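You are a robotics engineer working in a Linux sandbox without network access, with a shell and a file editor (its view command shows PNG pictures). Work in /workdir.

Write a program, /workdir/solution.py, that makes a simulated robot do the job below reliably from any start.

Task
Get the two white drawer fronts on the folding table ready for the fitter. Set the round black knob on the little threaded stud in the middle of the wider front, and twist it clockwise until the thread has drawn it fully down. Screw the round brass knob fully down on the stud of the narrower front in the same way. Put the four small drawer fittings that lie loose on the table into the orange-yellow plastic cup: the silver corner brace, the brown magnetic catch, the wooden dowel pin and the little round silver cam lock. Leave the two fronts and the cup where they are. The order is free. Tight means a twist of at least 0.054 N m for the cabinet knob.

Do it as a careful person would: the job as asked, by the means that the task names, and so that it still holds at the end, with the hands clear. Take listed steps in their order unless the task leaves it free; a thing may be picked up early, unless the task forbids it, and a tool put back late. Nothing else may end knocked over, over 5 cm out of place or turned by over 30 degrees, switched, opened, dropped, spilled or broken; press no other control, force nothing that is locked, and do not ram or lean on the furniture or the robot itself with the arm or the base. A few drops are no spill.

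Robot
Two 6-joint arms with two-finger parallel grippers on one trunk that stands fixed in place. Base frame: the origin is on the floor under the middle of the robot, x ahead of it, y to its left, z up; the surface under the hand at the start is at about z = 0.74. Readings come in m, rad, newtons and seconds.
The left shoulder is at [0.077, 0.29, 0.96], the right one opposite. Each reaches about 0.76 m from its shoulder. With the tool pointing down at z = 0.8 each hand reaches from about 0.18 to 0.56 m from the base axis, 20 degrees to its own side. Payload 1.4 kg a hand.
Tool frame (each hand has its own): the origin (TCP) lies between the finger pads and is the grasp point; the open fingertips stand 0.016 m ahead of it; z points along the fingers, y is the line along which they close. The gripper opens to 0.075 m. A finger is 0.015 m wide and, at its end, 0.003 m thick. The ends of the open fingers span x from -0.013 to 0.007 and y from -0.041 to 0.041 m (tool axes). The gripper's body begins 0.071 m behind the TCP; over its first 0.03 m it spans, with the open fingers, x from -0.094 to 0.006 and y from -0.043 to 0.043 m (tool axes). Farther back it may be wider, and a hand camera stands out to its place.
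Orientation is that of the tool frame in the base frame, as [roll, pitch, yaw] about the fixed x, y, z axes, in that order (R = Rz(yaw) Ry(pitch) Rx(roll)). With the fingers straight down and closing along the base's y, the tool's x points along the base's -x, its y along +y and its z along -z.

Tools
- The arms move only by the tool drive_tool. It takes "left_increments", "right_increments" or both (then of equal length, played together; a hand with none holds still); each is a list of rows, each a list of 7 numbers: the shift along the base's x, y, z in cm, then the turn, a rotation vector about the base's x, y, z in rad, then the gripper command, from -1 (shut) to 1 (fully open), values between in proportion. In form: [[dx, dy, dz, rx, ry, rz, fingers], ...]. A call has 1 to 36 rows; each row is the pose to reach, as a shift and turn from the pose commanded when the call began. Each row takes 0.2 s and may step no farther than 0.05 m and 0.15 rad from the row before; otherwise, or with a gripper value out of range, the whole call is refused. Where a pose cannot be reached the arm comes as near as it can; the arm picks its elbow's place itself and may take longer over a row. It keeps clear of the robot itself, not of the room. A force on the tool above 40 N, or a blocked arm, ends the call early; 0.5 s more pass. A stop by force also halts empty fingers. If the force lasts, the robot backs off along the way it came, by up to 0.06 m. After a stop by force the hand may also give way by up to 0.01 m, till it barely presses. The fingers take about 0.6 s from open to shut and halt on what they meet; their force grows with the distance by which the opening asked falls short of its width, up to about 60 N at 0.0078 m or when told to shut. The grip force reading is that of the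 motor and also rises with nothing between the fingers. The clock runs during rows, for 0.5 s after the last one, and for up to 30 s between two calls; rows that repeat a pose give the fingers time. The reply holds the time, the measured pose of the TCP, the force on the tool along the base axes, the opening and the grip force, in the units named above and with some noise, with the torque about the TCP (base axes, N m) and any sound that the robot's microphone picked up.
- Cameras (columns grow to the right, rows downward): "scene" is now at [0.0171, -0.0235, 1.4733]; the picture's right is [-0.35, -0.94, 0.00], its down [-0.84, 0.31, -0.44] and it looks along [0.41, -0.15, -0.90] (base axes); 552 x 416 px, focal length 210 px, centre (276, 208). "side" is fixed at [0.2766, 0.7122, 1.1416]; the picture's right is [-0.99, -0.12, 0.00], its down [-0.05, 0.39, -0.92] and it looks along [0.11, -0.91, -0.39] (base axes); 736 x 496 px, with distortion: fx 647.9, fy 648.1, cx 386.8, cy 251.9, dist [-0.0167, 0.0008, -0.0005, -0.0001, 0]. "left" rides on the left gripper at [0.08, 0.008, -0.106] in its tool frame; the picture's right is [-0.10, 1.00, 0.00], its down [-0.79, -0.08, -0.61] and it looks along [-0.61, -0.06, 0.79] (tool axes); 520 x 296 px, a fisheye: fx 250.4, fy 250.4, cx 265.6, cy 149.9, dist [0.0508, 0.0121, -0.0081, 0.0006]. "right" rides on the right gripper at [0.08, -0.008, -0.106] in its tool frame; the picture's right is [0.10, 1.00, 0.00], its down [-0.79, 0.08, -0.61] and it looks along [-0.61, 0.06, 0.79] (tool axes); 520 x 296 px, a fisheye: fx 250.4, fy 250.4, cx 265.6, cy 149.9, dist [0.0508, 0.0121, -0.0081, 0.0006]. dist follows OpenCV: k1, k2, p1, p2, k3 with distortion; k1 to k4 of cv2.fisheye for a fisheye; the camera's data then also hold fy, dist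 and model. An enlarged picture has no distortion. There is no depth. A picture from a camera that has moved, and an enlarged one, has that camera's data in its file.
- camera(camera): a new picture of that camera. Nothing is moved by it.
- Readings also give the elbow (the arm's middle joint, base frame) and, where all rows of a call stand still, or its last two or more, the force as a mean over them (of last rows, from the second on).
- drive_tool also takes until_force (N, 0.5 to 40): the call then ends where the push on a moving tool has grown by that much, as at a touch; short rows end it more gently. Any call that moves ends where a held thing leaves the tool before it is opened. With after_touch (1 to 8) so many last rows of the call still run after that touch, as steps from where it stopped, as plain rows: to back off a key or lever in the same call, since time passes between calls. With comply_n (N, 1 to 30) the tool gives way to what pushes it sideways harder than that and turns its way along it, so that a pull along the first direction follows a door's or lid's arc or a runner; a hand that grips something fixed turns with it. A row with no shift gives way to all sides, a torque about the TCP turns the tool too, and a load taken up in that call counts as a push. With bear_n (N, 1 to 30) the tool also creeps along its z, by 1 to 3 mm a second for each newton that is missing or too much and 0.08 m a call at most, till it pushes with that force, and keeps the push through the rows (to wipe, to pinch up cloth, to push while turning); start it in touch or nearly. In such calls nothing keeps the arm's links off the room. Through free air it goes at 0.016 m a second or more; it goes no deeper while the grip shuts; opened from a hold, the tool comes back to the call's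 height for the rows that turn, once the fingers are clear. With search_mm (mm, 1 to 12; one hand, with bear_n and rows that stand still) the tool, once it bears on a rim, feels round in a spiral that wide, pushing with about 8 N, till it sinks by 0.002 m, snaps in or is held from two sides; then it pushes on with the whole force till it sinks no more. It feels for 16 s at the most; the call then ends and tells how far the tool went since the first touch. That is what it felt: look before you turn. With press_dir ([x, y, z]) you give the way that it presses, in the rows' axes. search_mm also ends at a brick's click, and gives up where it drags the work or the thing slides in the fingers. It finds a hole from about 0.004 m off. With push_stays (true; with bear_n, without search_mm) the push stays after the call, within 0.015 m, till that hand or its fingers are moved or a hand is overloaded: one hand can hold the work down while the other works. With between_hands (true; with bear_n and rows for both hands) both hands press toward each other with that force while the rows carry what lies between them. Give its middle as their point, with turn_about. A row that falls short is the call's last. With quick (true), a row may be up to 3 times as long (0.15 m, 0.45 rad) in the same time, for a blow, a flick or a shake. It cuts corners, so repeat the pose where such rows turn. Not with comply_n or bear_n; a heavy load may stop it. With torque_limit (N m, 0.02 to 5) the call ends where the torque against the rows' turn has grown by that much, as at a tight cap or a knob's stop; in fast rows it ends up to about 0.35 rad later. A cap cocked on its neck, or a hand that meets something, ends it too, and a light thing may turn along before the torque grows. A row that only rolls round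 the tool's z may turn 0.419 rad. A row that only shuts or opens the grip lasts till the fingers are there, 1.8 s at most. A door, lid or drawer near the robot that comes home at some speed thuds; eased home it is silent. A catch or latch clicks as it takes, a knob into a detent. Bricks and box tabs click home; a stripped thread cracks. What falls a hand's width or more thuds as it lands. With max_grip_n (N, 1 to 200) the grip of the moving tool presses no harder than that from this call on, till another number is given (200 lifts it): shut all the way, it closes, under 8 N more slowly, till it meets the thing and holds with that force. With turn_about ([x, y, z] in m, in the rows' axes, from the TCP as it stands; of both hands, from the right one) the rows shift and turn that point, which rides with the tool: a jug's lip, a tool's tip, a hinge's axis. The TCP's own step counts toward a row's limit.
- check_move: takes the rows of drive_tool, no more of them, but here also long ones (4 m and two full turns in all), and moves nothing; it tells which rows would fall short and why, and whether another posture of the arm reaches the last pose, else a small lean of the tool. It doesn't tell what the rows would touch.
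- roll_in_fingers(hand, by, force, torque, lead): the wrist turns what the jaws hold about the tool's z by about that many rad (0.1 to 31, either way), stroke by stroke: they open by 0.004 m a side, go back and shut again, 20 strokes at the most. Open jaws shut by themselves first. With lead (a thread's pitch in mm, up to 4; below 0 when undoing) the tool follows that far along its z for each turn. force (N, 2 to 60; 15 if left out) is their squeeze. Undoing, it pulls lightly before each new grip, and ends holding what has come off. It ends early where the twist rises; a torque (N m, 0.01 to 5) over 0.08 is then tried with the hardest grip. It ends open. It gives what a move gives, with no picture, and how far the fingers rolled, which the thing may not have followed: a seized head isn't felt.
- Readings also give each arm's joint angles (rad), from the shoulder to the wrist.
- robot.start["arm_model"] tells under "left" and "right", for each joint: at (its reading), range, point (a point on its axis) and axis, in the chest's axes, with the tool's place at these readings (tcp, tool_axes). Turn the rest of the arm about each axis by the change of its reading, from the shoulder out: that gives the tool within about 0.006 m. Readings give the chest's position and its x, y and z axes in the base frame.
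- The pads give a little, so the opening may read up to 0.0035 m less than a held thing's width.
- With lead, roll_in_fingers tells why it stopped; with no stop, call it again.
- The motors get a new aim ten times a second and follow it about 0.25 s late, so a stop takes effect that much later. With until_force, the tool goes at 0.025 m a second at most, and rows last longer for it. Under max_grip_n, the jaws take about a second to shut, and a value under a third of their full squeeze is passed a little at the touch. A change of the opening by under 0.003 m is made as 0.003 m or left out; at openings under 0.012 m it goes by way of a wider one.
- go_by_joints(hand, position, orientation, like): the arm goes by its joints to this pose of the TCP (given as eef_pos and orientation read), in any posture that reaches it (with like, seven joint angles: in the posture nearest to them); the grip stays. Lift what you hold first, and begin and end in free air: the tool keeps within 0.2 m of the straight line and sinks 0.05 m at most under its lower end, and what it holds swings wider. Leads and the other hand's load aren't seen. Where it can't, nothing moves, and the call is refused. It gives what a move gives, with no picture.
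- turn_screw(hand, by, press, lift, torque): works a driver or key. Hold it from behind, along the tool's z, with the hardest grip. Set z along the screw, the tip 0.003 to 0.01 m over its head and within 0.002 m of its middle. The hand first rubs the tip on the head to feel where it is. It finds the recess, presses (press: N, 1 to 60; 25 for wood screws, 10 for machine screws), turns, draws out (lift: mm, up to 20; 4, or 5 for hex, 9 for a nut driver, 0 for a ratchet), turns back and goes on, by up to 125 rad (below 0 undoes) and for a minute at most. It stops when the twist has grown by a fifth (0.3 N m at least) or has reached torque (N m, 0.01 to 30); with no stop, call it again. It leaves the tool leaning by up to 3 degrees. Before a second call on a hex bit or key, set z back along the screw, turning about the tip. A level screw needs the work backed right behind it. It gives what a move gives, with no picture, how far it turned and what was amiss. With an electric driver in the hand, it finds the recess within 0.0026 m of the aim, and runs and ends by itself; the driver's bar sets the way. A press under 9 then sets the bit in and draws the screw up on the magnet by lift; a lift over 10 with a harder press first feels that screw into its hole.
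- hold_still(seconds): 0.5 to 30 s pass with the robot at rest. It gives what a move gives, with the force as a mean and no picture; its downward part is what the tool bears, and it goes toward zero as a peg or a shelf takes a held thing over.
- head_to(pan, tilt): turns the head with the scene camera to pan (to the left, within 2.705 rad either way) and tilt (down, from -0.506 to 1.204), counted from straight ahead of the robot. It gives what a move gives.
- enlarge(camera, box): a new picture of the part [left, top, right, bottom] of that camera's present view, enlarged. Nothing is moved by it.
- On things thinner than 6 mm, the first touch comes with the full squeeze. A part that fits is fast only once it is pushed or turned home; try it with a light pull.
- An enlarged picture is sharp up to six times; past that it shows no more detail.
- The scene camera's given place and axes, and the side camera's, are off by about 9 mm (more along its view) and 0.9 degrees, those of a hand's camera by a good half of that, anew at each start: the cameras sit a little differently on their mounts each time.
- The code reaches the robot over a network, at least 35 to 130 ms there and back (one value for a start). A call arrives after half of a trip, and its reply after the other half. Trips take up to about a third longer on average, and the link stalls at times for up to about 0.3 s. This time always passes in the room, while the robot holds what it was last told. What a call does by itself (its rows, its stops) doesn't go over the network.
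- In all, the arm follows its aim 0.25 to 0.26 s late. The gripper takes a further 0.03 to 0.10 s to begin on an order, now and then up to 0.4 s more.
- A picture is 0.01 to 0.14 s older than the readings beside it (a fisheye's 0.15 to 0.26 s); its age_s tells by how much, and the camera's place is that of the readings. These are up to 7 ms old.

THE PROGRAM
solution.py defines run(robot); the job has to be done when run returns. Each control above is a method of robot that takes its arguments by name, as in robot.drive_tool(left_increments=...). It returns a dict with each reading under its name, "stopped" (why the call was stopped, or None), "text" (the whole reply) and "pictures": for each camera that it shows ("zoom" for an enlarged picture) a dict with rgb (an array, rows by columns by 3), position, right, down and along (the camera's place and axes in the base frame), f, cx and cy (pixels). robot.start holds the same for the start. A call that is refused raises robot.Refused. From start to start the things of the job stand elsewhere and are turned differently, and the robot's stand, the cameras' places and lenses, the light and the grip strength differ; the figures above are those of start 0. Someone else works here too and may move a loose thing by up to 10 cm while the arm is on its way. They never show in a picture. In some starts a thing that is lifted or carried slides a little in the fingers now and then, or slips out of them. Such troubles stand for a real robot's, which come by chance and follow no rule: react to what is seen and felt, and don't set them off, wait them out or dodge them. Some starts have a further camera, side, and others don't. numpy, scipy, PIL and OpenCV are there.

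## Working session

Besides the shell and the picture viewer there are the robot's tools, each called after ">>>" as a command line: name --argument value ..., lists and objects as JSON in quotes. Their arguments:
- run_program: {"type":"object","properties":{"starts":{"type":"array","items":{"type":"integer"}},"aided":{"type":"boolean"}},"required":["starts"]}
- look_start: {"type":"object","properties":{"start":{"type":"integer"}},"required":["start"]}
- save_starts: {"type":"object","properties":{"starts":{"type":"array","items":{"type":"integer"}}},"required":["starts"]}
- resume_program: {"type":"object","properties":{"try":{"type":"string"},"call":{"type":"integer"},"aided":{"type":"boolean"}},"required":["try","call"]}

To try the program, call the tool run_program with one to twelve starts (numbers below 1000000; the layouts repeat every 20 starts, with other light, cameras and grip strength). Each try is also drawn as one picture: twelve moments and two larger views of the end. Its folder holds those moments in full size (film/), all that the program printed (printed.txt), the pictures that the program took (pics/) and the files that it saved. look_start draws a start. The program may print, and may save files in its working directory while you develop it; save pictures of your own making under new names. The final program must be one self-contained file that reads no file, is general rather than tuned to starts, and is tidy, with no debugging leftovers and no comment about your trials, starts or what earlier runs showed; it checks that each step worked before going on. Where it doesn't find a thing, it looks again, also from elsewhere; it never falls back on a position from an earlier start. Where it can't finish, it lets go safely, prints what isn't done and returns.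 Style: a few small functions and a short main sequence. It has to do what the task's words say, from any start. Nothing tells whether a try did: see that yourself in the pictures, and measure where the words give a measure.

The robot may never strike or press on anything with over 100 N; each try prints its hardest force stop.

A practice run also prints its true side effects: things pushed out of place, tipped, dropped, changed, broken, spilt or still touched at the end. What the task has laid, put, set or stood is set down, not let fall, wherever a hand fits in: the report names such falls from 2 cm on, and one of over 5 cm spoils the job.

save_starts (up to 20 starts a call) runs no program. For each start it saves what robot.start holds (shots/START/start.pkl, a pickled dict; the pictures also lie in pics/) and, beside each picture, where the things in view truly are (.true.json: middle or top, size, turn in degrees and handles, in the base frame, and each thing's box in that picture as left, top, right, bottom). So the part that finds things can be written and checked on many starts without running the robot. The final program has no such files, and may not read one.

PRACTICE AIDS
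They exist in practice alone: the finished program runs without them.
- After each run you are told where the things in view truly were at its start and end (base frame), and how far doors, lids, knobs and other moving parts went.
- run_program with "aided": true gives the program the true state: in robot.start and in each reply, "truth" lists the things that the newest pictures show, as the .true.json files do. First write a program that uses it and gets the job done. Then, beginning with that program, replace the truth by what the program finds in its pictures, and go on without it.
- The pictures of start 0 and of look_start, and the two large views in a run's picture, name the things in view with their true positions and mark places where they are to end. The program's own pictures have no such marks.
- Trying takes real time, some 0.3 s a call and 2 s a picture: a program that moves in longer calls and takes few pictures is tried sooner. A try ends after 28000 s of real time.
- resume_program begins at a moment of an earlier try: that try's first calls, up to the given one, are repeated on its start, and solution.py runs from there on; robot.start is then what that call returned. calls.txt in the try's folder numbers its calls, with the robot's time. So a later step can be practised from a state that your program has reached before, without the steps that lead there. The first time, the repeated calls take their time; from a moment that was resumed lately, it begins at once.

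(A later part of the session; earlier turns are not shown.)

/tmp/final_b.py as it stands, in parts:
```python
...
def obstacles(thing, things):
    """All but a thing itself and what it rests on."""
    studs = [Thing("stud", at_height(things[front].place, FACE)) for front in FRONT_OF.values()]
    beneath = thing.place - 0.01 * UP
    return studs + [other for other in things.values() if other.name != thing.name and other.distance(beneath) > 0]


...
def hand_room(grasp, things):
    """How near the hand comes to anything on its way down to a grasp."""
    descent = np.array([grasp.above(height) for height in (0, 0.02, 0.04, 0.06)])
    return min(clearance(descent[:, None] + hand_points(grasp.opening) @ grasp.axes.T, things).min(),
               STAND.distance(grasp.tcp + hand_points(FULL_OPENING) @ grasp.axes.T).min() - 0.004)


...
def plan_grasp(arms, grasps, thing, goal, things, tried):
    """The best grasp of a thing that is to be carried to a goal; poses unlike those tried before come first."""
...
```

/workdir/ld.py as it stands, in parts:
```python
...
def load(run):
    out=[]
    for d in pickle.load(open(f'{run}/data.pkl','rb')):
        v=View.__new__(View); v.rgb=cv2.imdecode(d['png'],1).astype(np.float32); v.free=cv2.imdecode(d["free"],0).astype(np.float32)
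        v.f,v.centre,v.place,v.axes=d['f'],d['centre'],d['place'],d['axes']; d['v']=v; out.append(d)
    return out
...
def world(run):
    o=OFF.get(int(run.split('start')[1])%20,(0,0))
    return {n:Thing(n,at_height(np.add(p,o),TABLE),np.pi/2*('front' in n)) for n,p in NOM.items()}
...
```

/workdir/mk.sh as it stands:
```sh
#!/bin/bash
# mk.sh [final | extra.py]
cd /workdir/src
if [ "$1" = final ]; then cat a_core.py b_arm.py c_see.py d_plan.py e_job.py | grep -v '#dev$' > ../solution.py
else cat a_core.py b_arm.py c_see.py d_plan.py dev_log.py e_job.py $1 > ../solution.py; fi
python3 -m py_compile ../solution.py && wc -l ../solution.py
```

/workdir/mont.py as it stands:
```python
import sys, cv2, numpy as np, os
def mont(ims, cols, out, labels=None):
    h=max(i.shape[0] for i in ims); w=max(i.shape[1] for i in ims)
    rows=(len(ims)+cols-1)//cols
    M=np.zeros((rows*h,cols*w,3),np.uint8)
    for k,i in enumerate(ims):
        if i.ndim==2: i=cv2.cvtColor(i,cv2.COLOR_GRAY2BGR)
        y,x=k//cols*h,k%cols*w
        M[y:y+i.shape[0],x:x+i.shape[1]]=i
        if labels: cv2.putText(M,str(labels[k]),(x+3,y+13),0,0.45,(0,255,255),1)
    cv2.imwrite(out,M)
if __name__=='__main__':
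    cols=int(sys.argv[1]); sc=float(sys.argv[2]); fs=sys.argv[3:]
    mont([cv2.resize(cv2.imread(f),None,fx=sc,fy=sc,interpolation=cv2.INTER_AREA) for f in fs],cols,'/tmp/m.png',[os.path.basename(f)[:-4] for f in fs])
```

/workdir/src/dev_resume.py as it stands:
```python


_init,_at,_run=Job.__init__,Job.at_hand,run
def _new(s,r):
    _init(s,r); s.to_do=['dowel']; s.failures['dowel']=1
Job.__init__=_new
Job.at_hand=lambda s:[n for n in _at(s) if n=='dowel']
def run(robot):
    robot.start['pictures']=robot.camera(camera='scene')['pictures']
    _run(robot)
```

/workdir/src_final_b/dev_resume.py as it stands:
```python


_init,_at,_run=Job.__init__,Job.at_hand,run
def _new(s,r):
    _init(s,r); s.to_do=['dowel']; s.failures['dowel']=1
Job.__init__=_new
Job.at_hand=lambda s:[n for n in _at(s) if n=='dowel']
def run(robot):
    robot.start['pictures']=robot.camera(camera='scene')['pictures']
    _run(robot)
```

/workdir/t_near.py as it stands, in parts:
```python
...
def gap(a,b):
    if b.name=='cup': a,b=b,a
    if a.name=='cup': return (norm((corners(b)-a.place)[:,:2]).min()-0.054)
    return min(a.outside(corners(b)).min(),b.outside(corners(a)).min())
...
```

View /tmp/m3.png

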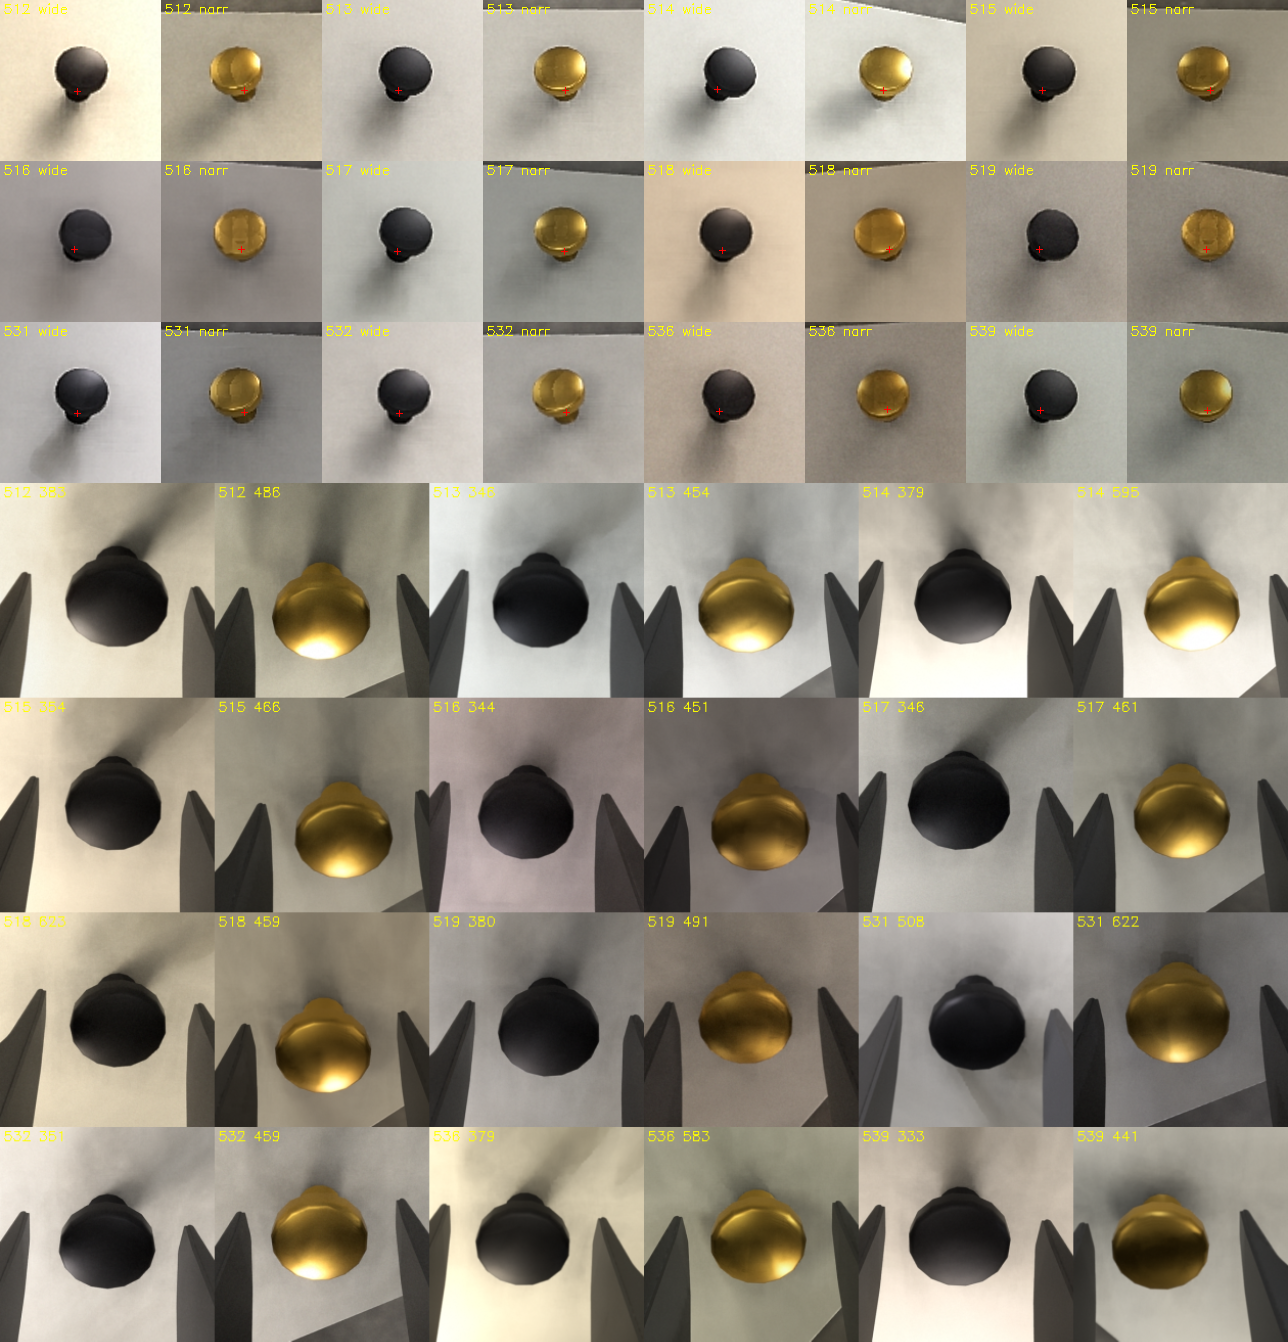

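```bash
cd /workdir && grep -n head_to runs/039_start512/calls.txt && ./mk.sh dev_resume.py
```

```text
3:3 9.0 s head_to
42:42 88.0 s head_to
74:74 155.1 s head_to
449:449 823.8 s head_to
517:517 954.9 s head_to
1536 ../solution.py
```

>>> resume_program --try "039_start512" --call 41 --aided true

```text
start 512: the program ran to its end; ended at 453 s after 167 calls; force stops 0; side effects: none; picture: runs/040_start512/film.png
truly, at the start (base frame, m): deep drawer front middle [0.51, -0.11, 0.749], turned 90.0 degrees; small drawer front middle [0.5, 0.19, 0.749], turned 90.0 degrees; corner brace middle [0.64, -0.15, 0.746], turned 0.0 degrees; parts cup middle [0.66, 0.04, 0.77], turned 0.0 degrees; magnetic catch middle [0.64, -0.08, 0.746], turned 0.0 degrees; dowel pin middle [0.63, 0.16, 0.745], turned 0.0 degrees; cam lock middle [0.63, 0.23, 0.746], turned 0.0 degrees; cabinet knob middle [0.37, 0.13, 0.754], turned 0.0 degrees; cabinet knob middle [0.37, -0.05, 0.754], turned 0.0 degrees
truly, at the end (base frame, m): deep drawer front middle [0.51, -0.11, 0.749], turned 90.0 degrees; small drawer front middle [0.5, 0.19, 0.749], turned 90.0 degrees; corner brace middle [0.64, -0.15, 0.746], turned 0.0 degrees; parts cup middle [0.66, 0.04, 0.77], turned 0.0 degrees; magnetic catch middle [0.64, -0.08, 0.746], turned 0.0 degrees; dowel pin middle [0.702, 0.109, 0.745], turned 0.0 degrees; cam lock middle [0.63, 0.23, 0.746], turned 0.0 degrees; cabinet knob middle [0.37, 0.13, 0.754], turned 0.0 degrees
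dowel: there is no clear way to it
dowel: there is no clear way to it
dowel: there is no clear way to it
dowel: there is no clear way to it
dowel: there is no clear way to it
Not done: dowel.
```

```bash
cd /workdir && cp /tmp/final_b.py solution.py; d=$(ls -d runs/040_*); grep -v -E 'learn|surprise|rest |fronts|in cup|found (cam|catch|brace|black|brass)' $d/dev.txt | cut -c1-210 | head -60
```

```text
  found cup [(0.84, 665, 36, 740, 0, '*'), (0.82, 664, 36, 740, 0), (0.19, 341, 152, 740, 0)]
  found dowel [(0.8, 709, 104, 740, 2, '*'), (0.76, 709, 105, 740, 2), (0.36, 632, 419, 740, 100)]
== dowel 6 32 87.0
mount left [ 1.2 -1.5  2.6]
  look dowel [(0.86, 714, 104, 740, -2, 0)]
    # 31 [('dowel ', [0.702, 0.109, 0.745], 0.0, 0, 0.74)]
TROUBLE dowel there is no clear way to it 31
  found cup [(0.84, 664, 36, 740, 0, '*'), (0.83, 664, 36, 740, 0), (0.2, 347, 88, 740, 0)]
  found dowel [(0.79, 708, 104, 740, 2, '*'), (0.78, 708, 105, 740, 0), (0.37, 632, 412, 740, 103), (0.31, 712, 355, 740, 10)]
== dowel 40 121 156.4
  look dowel [(0.86, 716, 103, 740, -1, 0)]
    # 62 [('dowel ', [0.702, 0.109, 0.745], 0.0, 0, 0.74)]
TROUBLE dowel there is no clear way to it 62
  found cup [(0.82, 666, 36, 740, 0, '*'), (0.82, 666, 37, 740, 0), (0.18, 346, 98, 740, 0)]
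  found dowel [(0.73, 709, 105, 740, 2, '*'), (0.73, 710, 104, 740, 1), (0.34, 633, 420, 740, 101), (0.32, 691, 354, 740, 9)]
== dowel 71 200 223.3
  look dowel [(0.88, 717, 102, 740, 0, 0)]
    # 93 [('dowel ', [0.702, 0.109, 0.745], 0.0, 0, 0.74)]
TROUBLE dowel there is no clear way to it 93
  found cup [(0.8, 664, 36, 740, 0, '*'), (0.73, 665, 35, 740, 0), (0.17, 346, 139, 740, 0)]
  found dowel [(0.66, 708, 104, 740, -2, '*'), (0.66, 707, 104, 740, -1), (0.33, 677, -9, 740, 144), (0.33, 677, -9, 740, 144)]
== dowel 102 280 288.6
  look dowel [(0.87, 716, 101, 740, -1, 0)]
    # 124 [('dowel ', [0.702, 0.109, 0.745], 0.0, 0, 0.74)]
TROUBLE dowel there is no clear way to it 124
  found cup [(0.85, 665, 35, 740, 0, '*'), (0.82, 664, 36, 740, 0), (0.2, 345, 96, 740, 0)]
  found dowel [(0.78, 709, 104, 740, 1, '*'), (0.77, 708, 104, 740, 0), (0.48, 635, -76, 740, 15), (0.38, 632, 423, 740, 102)]
== dowel 133 362 356.1
  look dowel [(0.82, 716, 102, 740, 1, 0)]
    # 155 [('dowel ', [0.702, 0.109, 0.745], 0.0, 0, 0.74)]
TROUBLE dowel there is no clear way to it 155
  found cup [(0.84, 664, 35, 740, 0, '*'), (0.83, 664, 36, 740, 0), (0.2, 345, 95, 740, 0)]
  found dowel [(0.78, 708, 104, 740, 0, '*'), (0.78, 708, 104, 740, 2), (0.37, 663, 352, 740, -5), (0.33, 632, 422, 740, 101)]
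END ['dowel'] 460
```

```bash
cd /workdir && cat > t_map.py <<'E'
from t_near import *
import ld
def probe(W,n):
    th=W[n]; obs=obstacles(th,W)
    try: g=plan_grasp(arms,fitting_grasps,th,W['cup'].place,W,[]); return f'{min(hand_room(g,obs)*1000,9):2.0f}'
    except Trouble: pass
    try: plan_grasp(arms,fitting_grasps,th,W['cup'].place,{k:v for k,v in W.items() if k!='cup'},[]); return ' C'
    except Trouble: return ' R'
if __name__=='__main__':
  st=sys.argv[1]
  for n in sys.argv[2:]:
    W=world('start'+st); p0=W[n].place.copy(); print(n,p0)
    ys=np.arange(.1,-.101,-.015); print('      '+' '.join(f'{(p0[1]+y)*100:2.0f}' for y in ys))
    for dx in np.arange(.1,.019,-.01):
        row=[]
        for dy in ys:
            W[n].place=p0+[dx,dy,0]
            if not .045<np.hypot(dx,dy)<.105: row.append('  '); continue
            if min(gap(o,W[n]) for o in W.values() if o is not W[n])<-0.002: row.append(' .'); continue
            row.append(probe(W,n))
        print(f'{p0[0]+dx:.3f}',' '.join(row),flush=True)
E
cat t_near.py | head -30; python3 - <<'E'
import pickle,glob
for d in sorted(glob.glob('runs/0[23]*_start*/start.pkl')):
    s=int(d.split('start')[1].split('/')[0])
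    if s%20 in (11,12,4,14,0,1):
        m=pickle.load(open(d,'rb'))
        if 'arm_model' in m: print(d,m['arm_model']['left']['point'][0],m['arm_model']['right']['point'][0],m['chest position'])
E
(timeout 560 python3 t_map.py 11 dowel > /tmp/a.txt &  timeout 560 python3 t_map.py 11 catch > /tmp/b.txt; wait); cat /tmp/a.txt /tmp/b.txt
```

```text
from ld import *
import time,types,sys
r=types.SimpleNamespace(start=pickle.load(open('shots/0/start.pkl','rb'))); arms=[Arm(r,'left'),Arm(r,'right')]
def corners(t):
    if t.name=='cup': return t.place+lathe((54,5))
    return t.to_world(np.array(list(product(np.linspace(-.5,.5,12),np.linspace(-.5,.5,8),(.3,))))*t.size)
def gap(a,b):
    if b.name=='cup': a,b=b,a
    if a.name=='cup': return (norm((corners(b)-a.place)[:,:2]).min()-0.054)
    return min(a.outside(corners(b)).min(),b.outside(corners(a)).min())
def show(W,n):
    t=time.time()
    try:
        g=plan_grasp(arms,fitting_grasps,W[n],W['cup'].place,W) if n in FITTINGS else plan_grasp([min(arms,key=lambda a:norm(a.foot-W[FRONT_OF[n]].place))],screwing_grasps,W[n],W[FRONT_OF[n]].place,W)
        pts=(g.tcp+np.outer(np.linspace(0,.08,17),UP))[:,None]+hand_points(g.opening)@g.axes.T
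        c,who=min((o.distance(pts).min(),o.name) for o in obstacles(W[n],W))
        tip=(g.tcp+g.axes@[0,0,.016]-W[n].place)@turn(W[n].yaw*UP)
        s=f"{n:10} {g.arm.side:5} z {dg(g.axes[:2,2])} y {g.axes[:,1].round(2)} at {mm(tip[:2])} open {g.opening*1000:.0f} clr {c*1000:.1f} {who}"
    except Trouble as e: s=f'{n} {e}'; c=-1
    return c,s+f' {time.time()-t:.1f}s'
if __name__=='__main__':
  W=world('start16'); W['cup'].place[:2]=.510,-.108; W['dowel']=Thing('dowel',np.array([.475,-.048,TABLE]),np.radians(-3)); print(show(W,'dowel')[1])
  rng=np.random.default_rng(int(sys.argv[2])); N=0; cs=[]
  while N<int(sys.argv[1]):
    st=rng.integers(20); W=world(f'start{st}'); m=rng.choice([*FITTINGS,*FITTINGS,'cup','cup',*FRONT_OF,*FRONT_OF.values()]); a=rng.uniform(0,7); W[m].place=W[m].place+rng.uniform(.05,.1)*np.array([np.cos(a),np.sin(a),0]); W[m].yaw+=rng.uniform(-.15,.15)
    g,who=min((gap(o,W[m]),o.name) for o in W.values() if o is not W[m])
    if g<0.002 or corners(W[m])[:,0].min()<.19: continue
    N+=1
    if g>0.035: cs.append(1); continue
    todo=[n for n in (*FITTINGS,*FRONT_OF) if n==m or gap(W[n],W[m])<.035]
runs/020_start160/start.pkl [0.06, 0.3, -0.0409] [0.06, -0.3, -0.0409] [-0.0, 0.0002, 0.96]
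runs/020_start164/start.pkl [0.06, 0.3, -0.0409] [0.06, -0.3, -0.0409] [0.0002, -0.0001, 0.9601]
runs/020_start171/start.pkl [0.06, 0.3, -0.0409] [0.06, -0.3, -0.0409] [-0.0001, -0.0001, 0.9599]
runs/021_start180/start.pkl [0.06, 0.3, -0.0409] [0.06, -0.3, -0.0409] [0.0001, 0.0001, 0.96]
runs/021_start181/start.pkl [0.06, 0.3, -0.0409] [0.06, -0.3, -0.0409] [0.0, 0.0001, 0.9599]
runs/021_start184/start.pkl [0.06, 0.3, -0.0409] [0.06, -0.3, -0.0409] [0.0, -0.0, 0.9602]
runs/021_start191/start.pkl [0.06, 0.3, -0.0409] [0.06, -0.3, -0.0409] [-0.0001, 0.0001, 0.96]
runs/021_start192/start.pkl [0.06, 0.3, -0.0409] [0.06, -0.3, -0.0409] [-0.0, -0.0, 0.9599]
runs/021_start194/start.pkl [0.06, 0.3, -0.0409] [0.06, -0.3, -0.0409] [0.0001, 0.0001, 0.9599]
runs/024_start172/start.pkl [0.06, 0.3, -0.0409] [0.06, -0.3, -0.0409] [0.0, 0.0001, 0.9601]
runs/024_start174/start.pkl [0.06, 0.3, -0.0409] [0.06, -0.3, -0.0409] [-0.0, -0.0001, 0.9601]
runs/025_start200/start.pkl [0.06, 0.3, -0.0409] [0.06, -0.3, -0.0409] [-0.0, 0.0001, 0.9601]
runs/025_start201/start.pkl [0.06, 0.3, -0.0409] [0.06, -0.3, -0.0409] [0.0, -0.0001, 0.96]
runs/025_start204/start.pkl [0.06, 0.3, -0.0409] [0.06, -0.3, -0.0409] [0.0, -0.0001, 0.9599]
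runs/025_start211/start.pkl [0.06, 0.3, -0.0409] [0.06, -0.3, -0.0409] [-0.0, 0.0001, 0.9601]
runs/025_start212/start.pkl [0.06, 0.3, -0.0409] [0.06, -0.3, -0.0409] [-0.0001, 0.0, 0.9601]
runs/025_start214/start.pkl [0.06, 0.3, -0.0409] [0.06, -0.3, -0.0409] [0.0001, 0.0, 0.9599]
runs/034_start200/start.pkl [0.06, 0.3, -0.0409] [0.06, -0.3, -0.0409] [-0.0, 0.0001, 0.9601]
runs/034_start201/start.pkl [0.06, 0.3, -0.0409] [0.06, -0.3, -0.0409] [0.0, -0.0001, 0.96]
runs/034_start204/start.pkl [0.06, 0.3, -0.0409] [0.06, -0.3, -0.0409] [0.0, -0.0001, 0.9599]
runs/034_start211/start.pkl [0.06, 0.3, -0.0409] [0.06, -0.3, -0.0409] [-0.0, 0.0001, 0.9601]
runs/034_start212/start.pkl [0.06, 0.3, -0.0409] [0.06, -0.3, -0.0409] [-0.0001, 0.0, 0.9601]
runs/034_start214/start.pkl [0.06, 0.3, -0.0409] [0.06, -0.3, -0.0409] [0.0001, 0.0, 0.9599]
runs/035_start432/start.pkl [0.06, 0.3, -0.0409] [0.06, -0.3, -0.0409] [-0.0, 0.0001, 0.96]
runs/035_start451/start.pkl [0.06, 0.3, -0.0409] [0.06, -0.3, -0.0409] [-0.0001, 0.0, 0.9602]
runs/036_start451/start.pkl [0.06, 0.3, -0.0409] [0.06, -0.3, -0.0409] [-0.0001, 0.0, 0.9602]
dowel [0.63 0.16 0.74]
      26 24 23 22 20 18 17 16 14 12 11 10  8  6
0.730                 9  9  9  2               
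0.720              9  9  9  9  9  5 -2         
0.710           9  9  9  9  9  8  8  2 -2      
0.700        9  9  9  8  8  8  9  8  3  C      
0.690     9  9  9  9  9  9  9  9  8  6  .  .   
0.680     9  9  9  9  9  9  9  9  9  4  .  .   
0.670     9  9  9  9  9           7  6  .  .  .
0.660  9  9  9  9  9              9  9  .  .  .
0.650  9  8  .  8                    5  .  .  .
catch [ 0.64 -0.08  0.74]
       2  1 -1 -2 -4 -5 -7 -8 -10 -12 -13 -14 -16 -18
0.740                 R  R  R  R               
0.730              R  R  R  R -2 -2 -2         
0.720           R  R  R -2 -2 -1  6  9  9      
0.710        .  R -2 -2 -1  9  7  7  9  9      
0.700     .  .  C -2  9  9  9  9  9  7  9  9   
0.690     .  . -2  7  9  8  9  9  5  5  9  9   
0.680     .  .  0  7  9           9  9  9  9  9
0.670  .  .  .  3  7              5  3  .  .  7
0.660  .  .  .  3                    7  .  .  9
```

```bash
cd /workdir && cmp solution.py /tmp/final_b.py && echo same_as_final_b; ls runs | tail -5; wc -l solution.py; ls src src_final_b; cat mk.sh
```

```text
same_as_final_b
039_start531
039_start532
039_start536
039_start539
040_start512
1446 solution.py
src:
a_core.py
b_arm.py
c_see.py
d_plan.py
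dev_430.py
dev_data.py
dev_drop.py
dev_drop2.py
dev_ends.py
dev_knob.py
dev_knob2.py
dev_log.py
dev_near.py
dev_peek.py
dev_resume.py
dev_roll.py
dev_settle.py
dev_skew.py
e_job.py

src_final_b:
a_core.py
b_arm.py
c_see.py
d_plan.py
dev_430.py
dev_data.py
dev_drop.py
dev_drop2.py
dev_ends.py
dev_knob.py
dev_knob2.py
dev_log.py
dev_near.py
dev_peek.py
dev_resume.py
dev_roll.py
dev_settle.py
dev_skew.py
e_job.py
#!/bin/bash
# mk.sh [final | extra.py]
cd /workdir/src
if [ "$1" = final ]; then cat a_core.py b_arm.py c_see.py d_plan.py e_job.py | grep -v '#dev$' > ../solution.py
else cat a_core.py b_arm.py c_see.py d_plan.py dev_log.py e_job.py $1 > ../solution.py; fi
python3 -m py_compile ../solution.py && wc -l ../solution.py
```

```bash
cd /workdir && sed -n 1,420p solution.py
```

```text
"""Put four drawer fittings into the cup and screw two knobs onto their drawer fronts.

The head camera finds the things by their outlines. Each arm learns the errors of its readings from the edges of the
two fronts, and guides every grasp and release by its own camera. A knob is stood on its stud and turned down stroke
by stroke till it is seen to be seated and is tight. After a step that fails, the hands withdraw and the table is
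surveyed anew. Lengths are in m and angles in rad, in the base frame unless said otherwise.
"""
import copy
from collections import Counter
from contextlib import suppress
from dataclasses import dataclass, replace
from functools import lru_cache
from itertools import combinations, cycle, product

import cv2
import numpy as np
from scipy import ndimage
from scipy.optimize import least_squares
from scipy.spatial.transform import Rotation

TABLE = 0.74
FACE = TABLE + 0.019                       # top of a drawer front
UP = np.array([0.0, 0.0, 1.0])
DOWN = np.diag([-1.0, 1.0, -1.0])          # tool axes with the fingers straight down

# The things
FITTINGS = ("dowel", "cam lock", "catch", "brace")
FRONT_OF = {"black knob": "wide front", "brass knob": "narrow front"}
SIZES = {"wide front": (0.28, 0.17, 0.019), "narrow front": (0.28, 0.12, 0.019), "cup": (0.108, 0.108, 0.061),
         "black knob": (0.032, 0.032, 0.029), "brass knob": (0.032, 0.032, 0.029),
         "catch": (0.044, 0.016, 0.013), "dowel": (0.04, 0.0095, 0.01), "cam lock": (0.015, 0.015, 0.012),
         "brace": (0.04, 0.016, 0.024), "stud": (0.004, 0.004, 0.008), "stand": (0.33, 0.9, 0.12)}
BEVELS = np.array([0.0018, 0.0018, 0.0003])    # by how much a front's flat face is smaller than the front
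CUP_FLOOR_RADIUS = 0.037
KNOB_WIDTH, STUD_HEIGHT = SIZES["black knob"][0], SIZES["stud"][2]
LEAD = 0.004 / (2 * np.pi)                 # the thread draws a knob down by this for each radian
LOOSE = (0.015, 0.1)                       # the play (m, rad) of a front that may have been pushed

# The hand (tool frame), and parts of its camera's view
FULL_OPENING = 0.075
TIP_CORNERS = np.array([[0.006, 0.0, 0.016], [-0.008, 0.0, 0.016]])    # of the fingertips
TIP = TIP_CORNERS[0]                       # the one on the camera's side
CAMERA = np.array([0.08, 0.0, -0.106])
WIDE_BOX, LOOK_BOX = [80, 0, 440, 230], [156, 0, 376, 200]
NEAR_BOX, TIPS_BOX = [186, 50, 346, 210], [166, 30, 366, 230]

# The work
TRIES = 6                                  # for each thing
CRUISE = TABLE + 0.125                     # the TCP's height on its way from place to place
HOVER = 0.08                               # height above a grasp from which the hand camera looks
STRAIGHT_DOWN = 0.016                      # height above a grasp from which the hand feels its way down
CUP_ENTRY = 0.07                           # height above a release from which the hand sinks into the cup
LEANS = (-0.7, 0.9)                        # within these the gripper and its camera stay clear of the table
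GRIP_FORCE = 25
RELEASE_ROOM = 0.01                        # the fingers open by this in the cup
KNOB_GRIP = 0.03                           # the TCP above the foot of a held knob
KNOB_OPENING = 0.052                       # between two strokes
PRESS = 0.004                              # lowering the aim by this presses with about 2 N
FINE_TURN = 0.06                           # a step in tightening
SLIP_TORQUE, MOST_TORQUE = 0.26, 0.45      # as read, with the wrist's friction: the fingers slip; turn no harder


class Trouble(Exception):
    """A step did not work."""


# ---------------------------------------------------------------- geometry

def turn(vector):
    return cv2.Rodrigues(np.array(vector, float))[0]


def turn_vector(matrix):
    return Rotation.from_matrix(matrix).as_rotvec()


def norm(vectors):
    return np.linalg.norm(vectors, axis=-1)


def unit(vectors):
    return vectors / norm(vectors)[..., None]


def at_height(point, z):
    return np.array([point[0], point[1], z])


def twist_about(pivot, point):
    """Shift and turn at a point for small turns about the base axes through a pivot."""
    return np.vstack([np.cross(np.eye(3), point - pivot).T, np.eye(3)])


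class View:
    """An enlarged (pinhole) picture with the pose of its camera."""

    def __init__(self, picture):
        self.rgb = picture["rgb"].astype(np.float32)
        self.free = np.ones(self.rgb.shape[:2], np.float32)    # how much edges count: not at all on the hand
        self.f = picture["f"]
        self.centre = np.array([picture["cx"], picture["cy"]]) - 0.5
        self.place = np.array(picture["position"], float)
        self.axes = turn(turn_vector(np.column_stack([picture[k] for k in ("right", "down", "along")])))

    def nudge(self, twist):
        self.place, self.axes = self.place + twist[:3], turn(twist[3:]) @ self.axes

    def pixels(self, points, twist=np.zeros(6)):
        local = (points - self.place - twist[:3]) @ turn(twist[3:]) @ self.axes
        return local[..., :2] / np.maximum(local[..., 2:], 1e-3) * self.f + self.centre

    def on_level(self, pixels, z):
        rays = np.insert((np.asarray(pixels) - self.centre) / self.f, 2, 1.0, axis=-1) @ self.axes.T
        return self.place + rays * (z - self.place[2]) / rays[..., 2:]


def sample(image, pixels):
    return ndimage.map_coordinates(image, [pixels[..., 1], pixels[..., 0]], order=1, output=np.float32)


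def peak_offsets(response, offsets):
    """Where each row of a response peaks, to a fraction of a step, and how high."""
    rows, k = np.arange(len(response)), response[:, 1:-1].argmax(1) + 1
    before, top, after = (response[rows, k + i] for i in (-1, 0, 1))
    fraction = np.clip(0.5 * (before - after) / np.minimum(before - 2 * top + after, -1e-9), -1, 1)
    return offsets[k] + fraction * (offsets[1] - offsets[0]), top


# ---------------------------------------------------------------- the fronts as landmarks

@dataclass
class Thing:
    """Something on the table: the middle of its underside, the direction of its length and its tilt about that."""
    name: str
    place: np.ndarray
    yaw: float = 0.0
    tilt: float = 0.0

    @property
    def size(self):
        return abs(turn([self.tilt, 0, 0])) @ SIZES[self.name]

    @property
    def middle(self):
        return self.place + self.size * UP / 2

    @property
    def round(self):
        return np.isclose(*self.size[:2])

    def same_as(self, other):
        return self.name == other.name and norm(self.place - other.place) < 0.03

    def shifted(self, change):
        return Thing(self.name, self.place + [change[0], change[1], 0], self.yaw + change[2])

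    def to_world(self, points):
        return np.asarray(points) @ turn(self.yaw * UP).T + self.place

    def outside(self, points):
        """How far points lie outside the thing's sides, seen from above."""
        return (abs((points - self.place) @ turn(self.yaw * UP)) - self.size / 2)[..., :2].max(-1)

    def distance(self, points):
        """From points to the thing's box, or to the cup's wall; below 0 within."""
        local = (points - self.place) @ turn(self.yaw * UP)
        if self.name != "cup":
            gaps = np.where(UP, local - self.size, abs(local) - self.size / 2)
            return norm(np.maximum(gaps, 0)) + np.minimum(gaps.max(-1), 0)
        wall = np.array([self.size[0] / 2 - CUP_FLOOR_RADIUS, self.size[2]])
        section = np.stack([norm(local[..., :2]) - CUP_FLOOR_RADIUS, local[..., 2]], -1)
        away = section - np.clip(section @ wall / (wall @ wall), 0, 1)[..., None] * wall
        return np.where((away[..., 0] < 0) & (local[..., 2] < wall[1]), -norm(away), norm(away))


def rim(fronts):
    """Points along the edges of the fronts' faces, and the edges' directions (anticlockwise)."""
    unit_corners = np.array([[-0.5, -0.5, 1], [0.5, -0.5, 1], [0.5, 0.5, 1], [-0.5, 0.5, 1]])
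    corners = np.array([front.to_world(unit_corners * (front.size - BEVELS)) for front in fronts])
    sides = (np.roll(corners, -1, 1) - corners).reshape(-1, 1, 3)
    points = corners.reshape(-1, 1, 3) + np.linspace(0.04, 0.96, 40)[:, None] * sides
    return points.reshape(-1, 3), np.repeat(unit(sides[:, 0]), 40, 0)


def white_edges(view, points, directions, reach, twist):
    """Where the white face ends near these rim points: pixels, outward normals and which were seen.

    The lower edge of a front's side is told from the upper one by the dimmer white within it."""
    pixels = view.pixels(points, twist)
    along = unit(view.pixels(points + 1e-3 * directions, twist) - pixels)
    normals = np.column_stack([-along[:, 1], along[:, 0]])
    half_side = np.maximum(((view.pixels(points - (FACE - TABLE) / 2 * UP, twist) - pixels) * normals).sum(1), 4)
    offsets = np.arange(-reach - 3, reach + 3.1, 0.5)
    lines = pixels[:, None] + offsets[:, None] * normals[:, None]
    white, within = (sample(view.rgb.min(2), at) for at in (lines, lines - (half_side[:, None] * normals)[:, None]))
    free = ndimage.minimum_filter1d(sample(view.free, lines), 13, axis=1) > 0.99
    drop = -ndimage.gaussian_filter1d(white, 1.6, axis=1, order=1) * free
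    response = drop * white * within ** 2 / (white.max(1)[:, None] + 1) ** 4
    shifts, heights = peak_offsets(response[:, 5:-5], offsets[5:-5])
    return pixels + shifts[:, None] * normals, normals, (heights > 0.012) & free[:, len(offsets) // 2]


def fit_fronts(view, fronts, camera_play, front_play, reach=36):
    """Move the camera and the fronts, each within its play (m, rad), till the edges agree with the picture.

    Gives the camera's twist, its covariance and the fronts as moved."""
    spread = np.concatenate([np.repeat(camera_play, 3), np.tile(np.repeat(front_play, [2, 1]), len(fronts))])
    changes = np.zeros(len(spread))

    def moved(trial):
        return [front.shifted(change) for front, change in zip(fronts, trial[6:].reshape(-1, 3))]

    def misfit(trial):
        gaps = ((view.pixels(rim(moved(trial))[0], trial[:6]) - edges) * normals).sum(1)
        return np.append(gaps[seen], trial / spread)

    for search in np.geomspace(reach, 3, 6):
        edges, normals, seen = white_edges(view, *rim(moved(changes)), search, changes[:6])
        fit = least_squares(misfit, changes, loss="cauchy", f_scale=max(search / 6, 0.7), x_scale=spread, xtol=1e-4)
        changes = fit.x
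    in_sight = (sample(view.free, view.pixels(rim(moved(changes))[0], changes[:6])) > 0.99).sum()
    if (abs(fit.fun[:seen.sum()]) < 1.2).sum() < max(0.65 * in_sight, 20):
        raise Trouble("the front's edges are not where they were")
    return changes[:6], np.linalg.inv(fit.jac.T @ fit.jac + np.diag(spread ** -2.0))[:6, :6], moved(changes)


def fingertip_pixels(view, expected):
    """The two dark fingertips against a white front, near where they are expected."""
    grey, tips = view.rgb.mean(2), []
    across = unit(expected[1] - expected[0])
    ahead = np.array([across[1], -across[0]])
    steps = np.arange(-80, 80, 0.25)
    for guess in expected:
        grid = guess + steps[:, None, None] * ahead + steps[None, :, None] * across
        patch = sample(grey, np.clip(grid, 0, len(grey) - 1))
        dark, light = np.percentile(patch, [1, 75])
        labels, _ = ndimage.label(patch < (dark + light) / 2)
        if dark > 0.6 * light or not labels[0].any():
            raise Trouble("the fingertips do not stand out")
        finger = labels == np.bincount(labels[0][labels[0] > 0]).argmax()
        end = np.nonzero(finger.any(1))[0].max()
        if not 30 < end < len(steps) - 5 or finger[end - 20].sum() > 100:
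            raise Trouble("the fingertips do not stand out")
        tips.append(guess + steps[end] * ahead + steps[finger[end - 20]].mean() * across)
    return np.array(tips)


# ---------------------------------------------------------------- an arm

HOME_ANGLES = np.array([0.3, 0.7, 0.0, 1.5, 0.8, 1.57, 0.0])
STICK = np.array([0.0025, 0.01, 0.0, 0.0048, 0.003, 0.005, 0.005])     # each joint's lag under its friction
# The errors of the readings: joint offsets, shift and turn of the foot, turn of the camera.
DOUBT = np.diag(np.repeat([0.025, 0.04, 0.02, 0.006, 0.005], [4, 3, 3, 3, 3]) ** 2)
LONGEST_SPAN = 0.508                       # from the shoulder to the wrist's first joint


def eased(steps):
    """Shares of a way that is so many full steps long, begun and ended gently."""
    speeds = np.array([0.5, *np.ones(int(steps)), 0.55, 0.3, 0.12] if steps > 0.3 else [0.6, 0.4, 0])
    return np.cumsum(speeds) / speeds.sum()


class Arm:
    """One arm. Poses are true ones: the readings plus the errors learnt from the hand camera."""

    def __init__(self, robot, side):
        self.robot, self.side, self.reading = robot, side, robot.start
        self.model = {key: np.array(value, float) for key, value in robot.start["arm_model"][side].items()}
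        self.model["axis"] /= np.maximum(norm(self.model["axis"]), 0.5)[:, None]
        self.model["tool_axes"] = turn(turn_vector(self.model["tool_axes"].T))
        self.chest = np.array(robot.start["chest position"])
        self.foot = self.chest + self.model["point"][0]
        self.opening = FULL_OPENING
        self.load = None                   # the grasp with which it has taken something
        self.knows_mount = self.calibrated = False
        self.lead = np.zeros(7)            # how far each joint's aim lies ahead of it
        self.mount = np.zeros(3)           # shift of the camera on the hand (tool frame)
        self.errors, self.doubt = np.zeros(len(DOUBT)), DOUBT
        self.trusted = self.errors         # the errors as of the last whole calibration
        self.variations = cycle((0, 1, -1))

    def read(self, name):
        return np.array(self.reading[f"{self.side}_{name}"], float)

    def kinematics(self, angles):
        """Tool position, tool axes and Jacobian at these joint angles."""
        axes, origin, hinges, pivots = np.eye(3), self.chest, [], []
        for hinge, pivot, change in zip(self.model["axis"], self.model["point"], angles - self.model["at"]):
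            hinges.append(axes @ hinge)
            pivots.append(axes @ pivot + origin)
            axes = axes @ turn(hinge * change)
            origin = pivots[-1] - axes @ pivot
        tcp = axes @ self.model["tcp"] + origin
        return tcp, axes @ self.model["tool_axes"], np.hstack([np.cross(hinges, tcp - pivots), hinges]).T

    def error_map(self, tcp, axes, jacobian, point, camera=False):
        """How the errors shift and turn a point of the hand."""
        joints = np.vstack([jacobian[:3] + np.cross(jacobian[3:].T, point - tcp).T, jacobian[3:]])
        on_mount = twist_about(tcp + axes @ TIP, point) @ axes
        return np.hstack([joints, np.eye(6, 3), twist_about(self.foot, point), camera * on_mount])

    def errors_at(self, point, camera=False):
        return self.error_map(*self.kinematics(self.read("joint angles")), point, camera)

    def pose(self):
        tcp = self.read("eef_pos")
        twist = self.errors_at(tcp) @ self.errors
        return tcp + twist[:3], turn(twist[3:]) @ Rotation.from_euler("xyz", self.read("orientation")).as_matrix()

    def angles_for(self, tcp, axes, start=None, spare=0.0):
        """Joint angles that reach a pose, with this share of room to spare; None if there are none."""
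        room = np.array([0.05, 0.05, 0.0, 0.36, 0.02, 0.05, 0.03]) + spare * np.array([1, 1, 0, 2, 1, 1, 1]) / 10
        low, high = self.model["range"][:, 0] + room, self.model["range"][:, 1] - room
        angles, weights = HOME_ANGLES if start is None else start, np.repeat([1.0, 0.2], 3)
        for _ in range(16):
            at, now, jacobian = self.kinematics(angles)
            twist = self.error_map(at, now, jacobian, at) @ self.errors
            miss = np.append(tcp - at - twist[:3], turn_vector(turn(-twist[3:]) @ axes @ now.T)) * weights
            if norm(miss) < 1e-4:
                return angles
            jacobian = jacobian * weights[:, None]
            step = jacobian.T @ np.linalg.solve(jacobian @ jacobian.T + 2e-5 * np.eye(6), miss)
            angles = np.clip(angles + np.clip(step, -0.6, 0.6), low, high)
        return None

    def reaches(self, tcp, axes, spare=0.5):
        return self.angles_for(tcp, axes, spare=spare) is not None

    def span(self, tcp, axes):
        """From the shoulder to the wrist's first joint."""
        wrist = tcp + axes @ [-0.044, 0, -0.2405] - self.foot
        return np.hypot(norm(wrist[..., :2]) - 0.02, wrist[..., 2] - 0.041)

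    def path_through(self, poses, partly=False):
        """Joint angles for these poses; if part of the way will do, only for those that the arm gets to."""
        path = [self.read("joint angles")]
        for tcp, axes in poses:
            angles = self.angles_for(tcp, axes, path[-1])
            if angles is None:
                break
            path.append(angles)
        if len(path) <= (1 if partly else len(poses)):
            raise Trouble("out of reach")
        return path[1:]

    def drive(self, twists, **options):
        """Play shifts and turns, counted from the present aim. Gives why the call was stopped, or None."""
        grip = 2 * self.opening / FULL_OPENING - 1
        rows = [[*map(float, twist * np.repeat([100, 1], 3)), float(grip)] for twist in twists]
        self.reading = self.robot.drive_tool(**{f"{self.side}_increments": rows}, **options)
        if self.reading["stopped"]:
            self.lead = np.zeros(7)
        return self.reading["stopped"]

    def follow(self, path, **options):
        """Go through joint angles, aiming each joint ahead by what its friction holds it back."""
        for piece in np.array_split(np.array(path), (len(path) - 1) // 36 + 1):
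            last = self.read("joint angles")
            tcp, axes, _ = self.kinematics(last + self.lead)
            twists = []
            for angles in piece:
                self.lead = np.clip(self.lead + np.clip(4 * (angles - last), -STICK, STICK), -STICK, STICK)
                at, now, _ = self.kinematics(angles + self.lead)
                twists.append(np.append(at - tcp, turn_vector(now @ axes.T)))
                last = angles
            if self.drive(twists, **options):
                break
        return self.reading["stopped"]

    def move(self, tcp, axes=None, stride=0.025):
        """Go straight to a pose."""
        at, now = self.pose()
        turning = np.zeros(3) if axes is None else turn_vector(axes @ now.T)
        bend = abs(self.path_through([(tcp, turn(turning) @ now)])[0] - self.read("joint angles")).max()
        shares = eased(max(norm(tcp - at) / stride, norm(turning) / 0.1, bend / 0.1))
        if self.follow(self.path_through([(at + s * (tcp - at), turn(s * turning) @ now) for s in shares])):
            raise Trouble(self.reading["stopped"])
        if norm(self.pose()[0] - tcp) > 0.025:
            raise Trouble("the hand does not get to its place")

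    def bear(self, depth):
        """Lower the aim, so that the soft arm presses on what it touches; below 0 it eases off."""
        self.drive([np.append(-share * depth * UP, [0, 0, 0]) for share in (0.5, 1, 1)])

    def travel(self, tcp, axes):
        """Go by the joints to a pose in free air."""
        start, goal = self.read("joint angles"), self.angles_for(tcp, axes)
        if goal is None:
            raise Trouble("out of reach")
        speed = np.max([abs(self.kinematics(angles)[2] @ (goal - start)).reshape(2, 3) for angles in (start, goal)], 0)
        if self.follow(start + np.outer(eased((norm(speed) / [0.033, 0.11]).max()), goal - start)):
            raise Trouble(self.reading["stopped"])

    def settle(self, tcp, axes, within=0.0006):
        """Reach a pose closely, each joint arriving the way it turns when the hand sinks.

        Where the joints stick is partly chance, so it tries again and again, and gets less choosy."""
        self.move(tcp, axes)
        goal = self.path_through([(tcp, axes)])[0]
        rising = np.linalg.pinv(self.kinematics(goal)[2])[:, 2]
        back = np.where(rising < -0.15, -1, 1) * (STICK + 0.006) * (STICK > 0)
        for tries in range(9):
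            aim = self.read("joint angles") + (goal - self.path_through([self.pose()])[0]) * (0.6 if tries else 1)
            self.follow([aim + share * back for share in (0.6, 1, 1, 0.6, 0.3, 0.1, 0, 0)])
            at, now = self.pose()
            if max(norm((at - tcp) * [1, 1, 0.4]), norm(turn_vector(now @ axes.T)) / 15) < within * (1 + tries / 4):
                break

    def grip(self, opening, **options):
        self.opening = opening
        self.drive([np.zeros(6)] * 3, **options)
        return float(self.read("width"))

    def come_to_rest(self):
        for _ in range(5):
            before, self.reading = self.read("joint angles"), self.robot.hold_still(seconds=0.5)
            if abs(self.read("joint angles") - before).max() < 0.008:
                break

    def look(self, box=WIDE_BOX):
```

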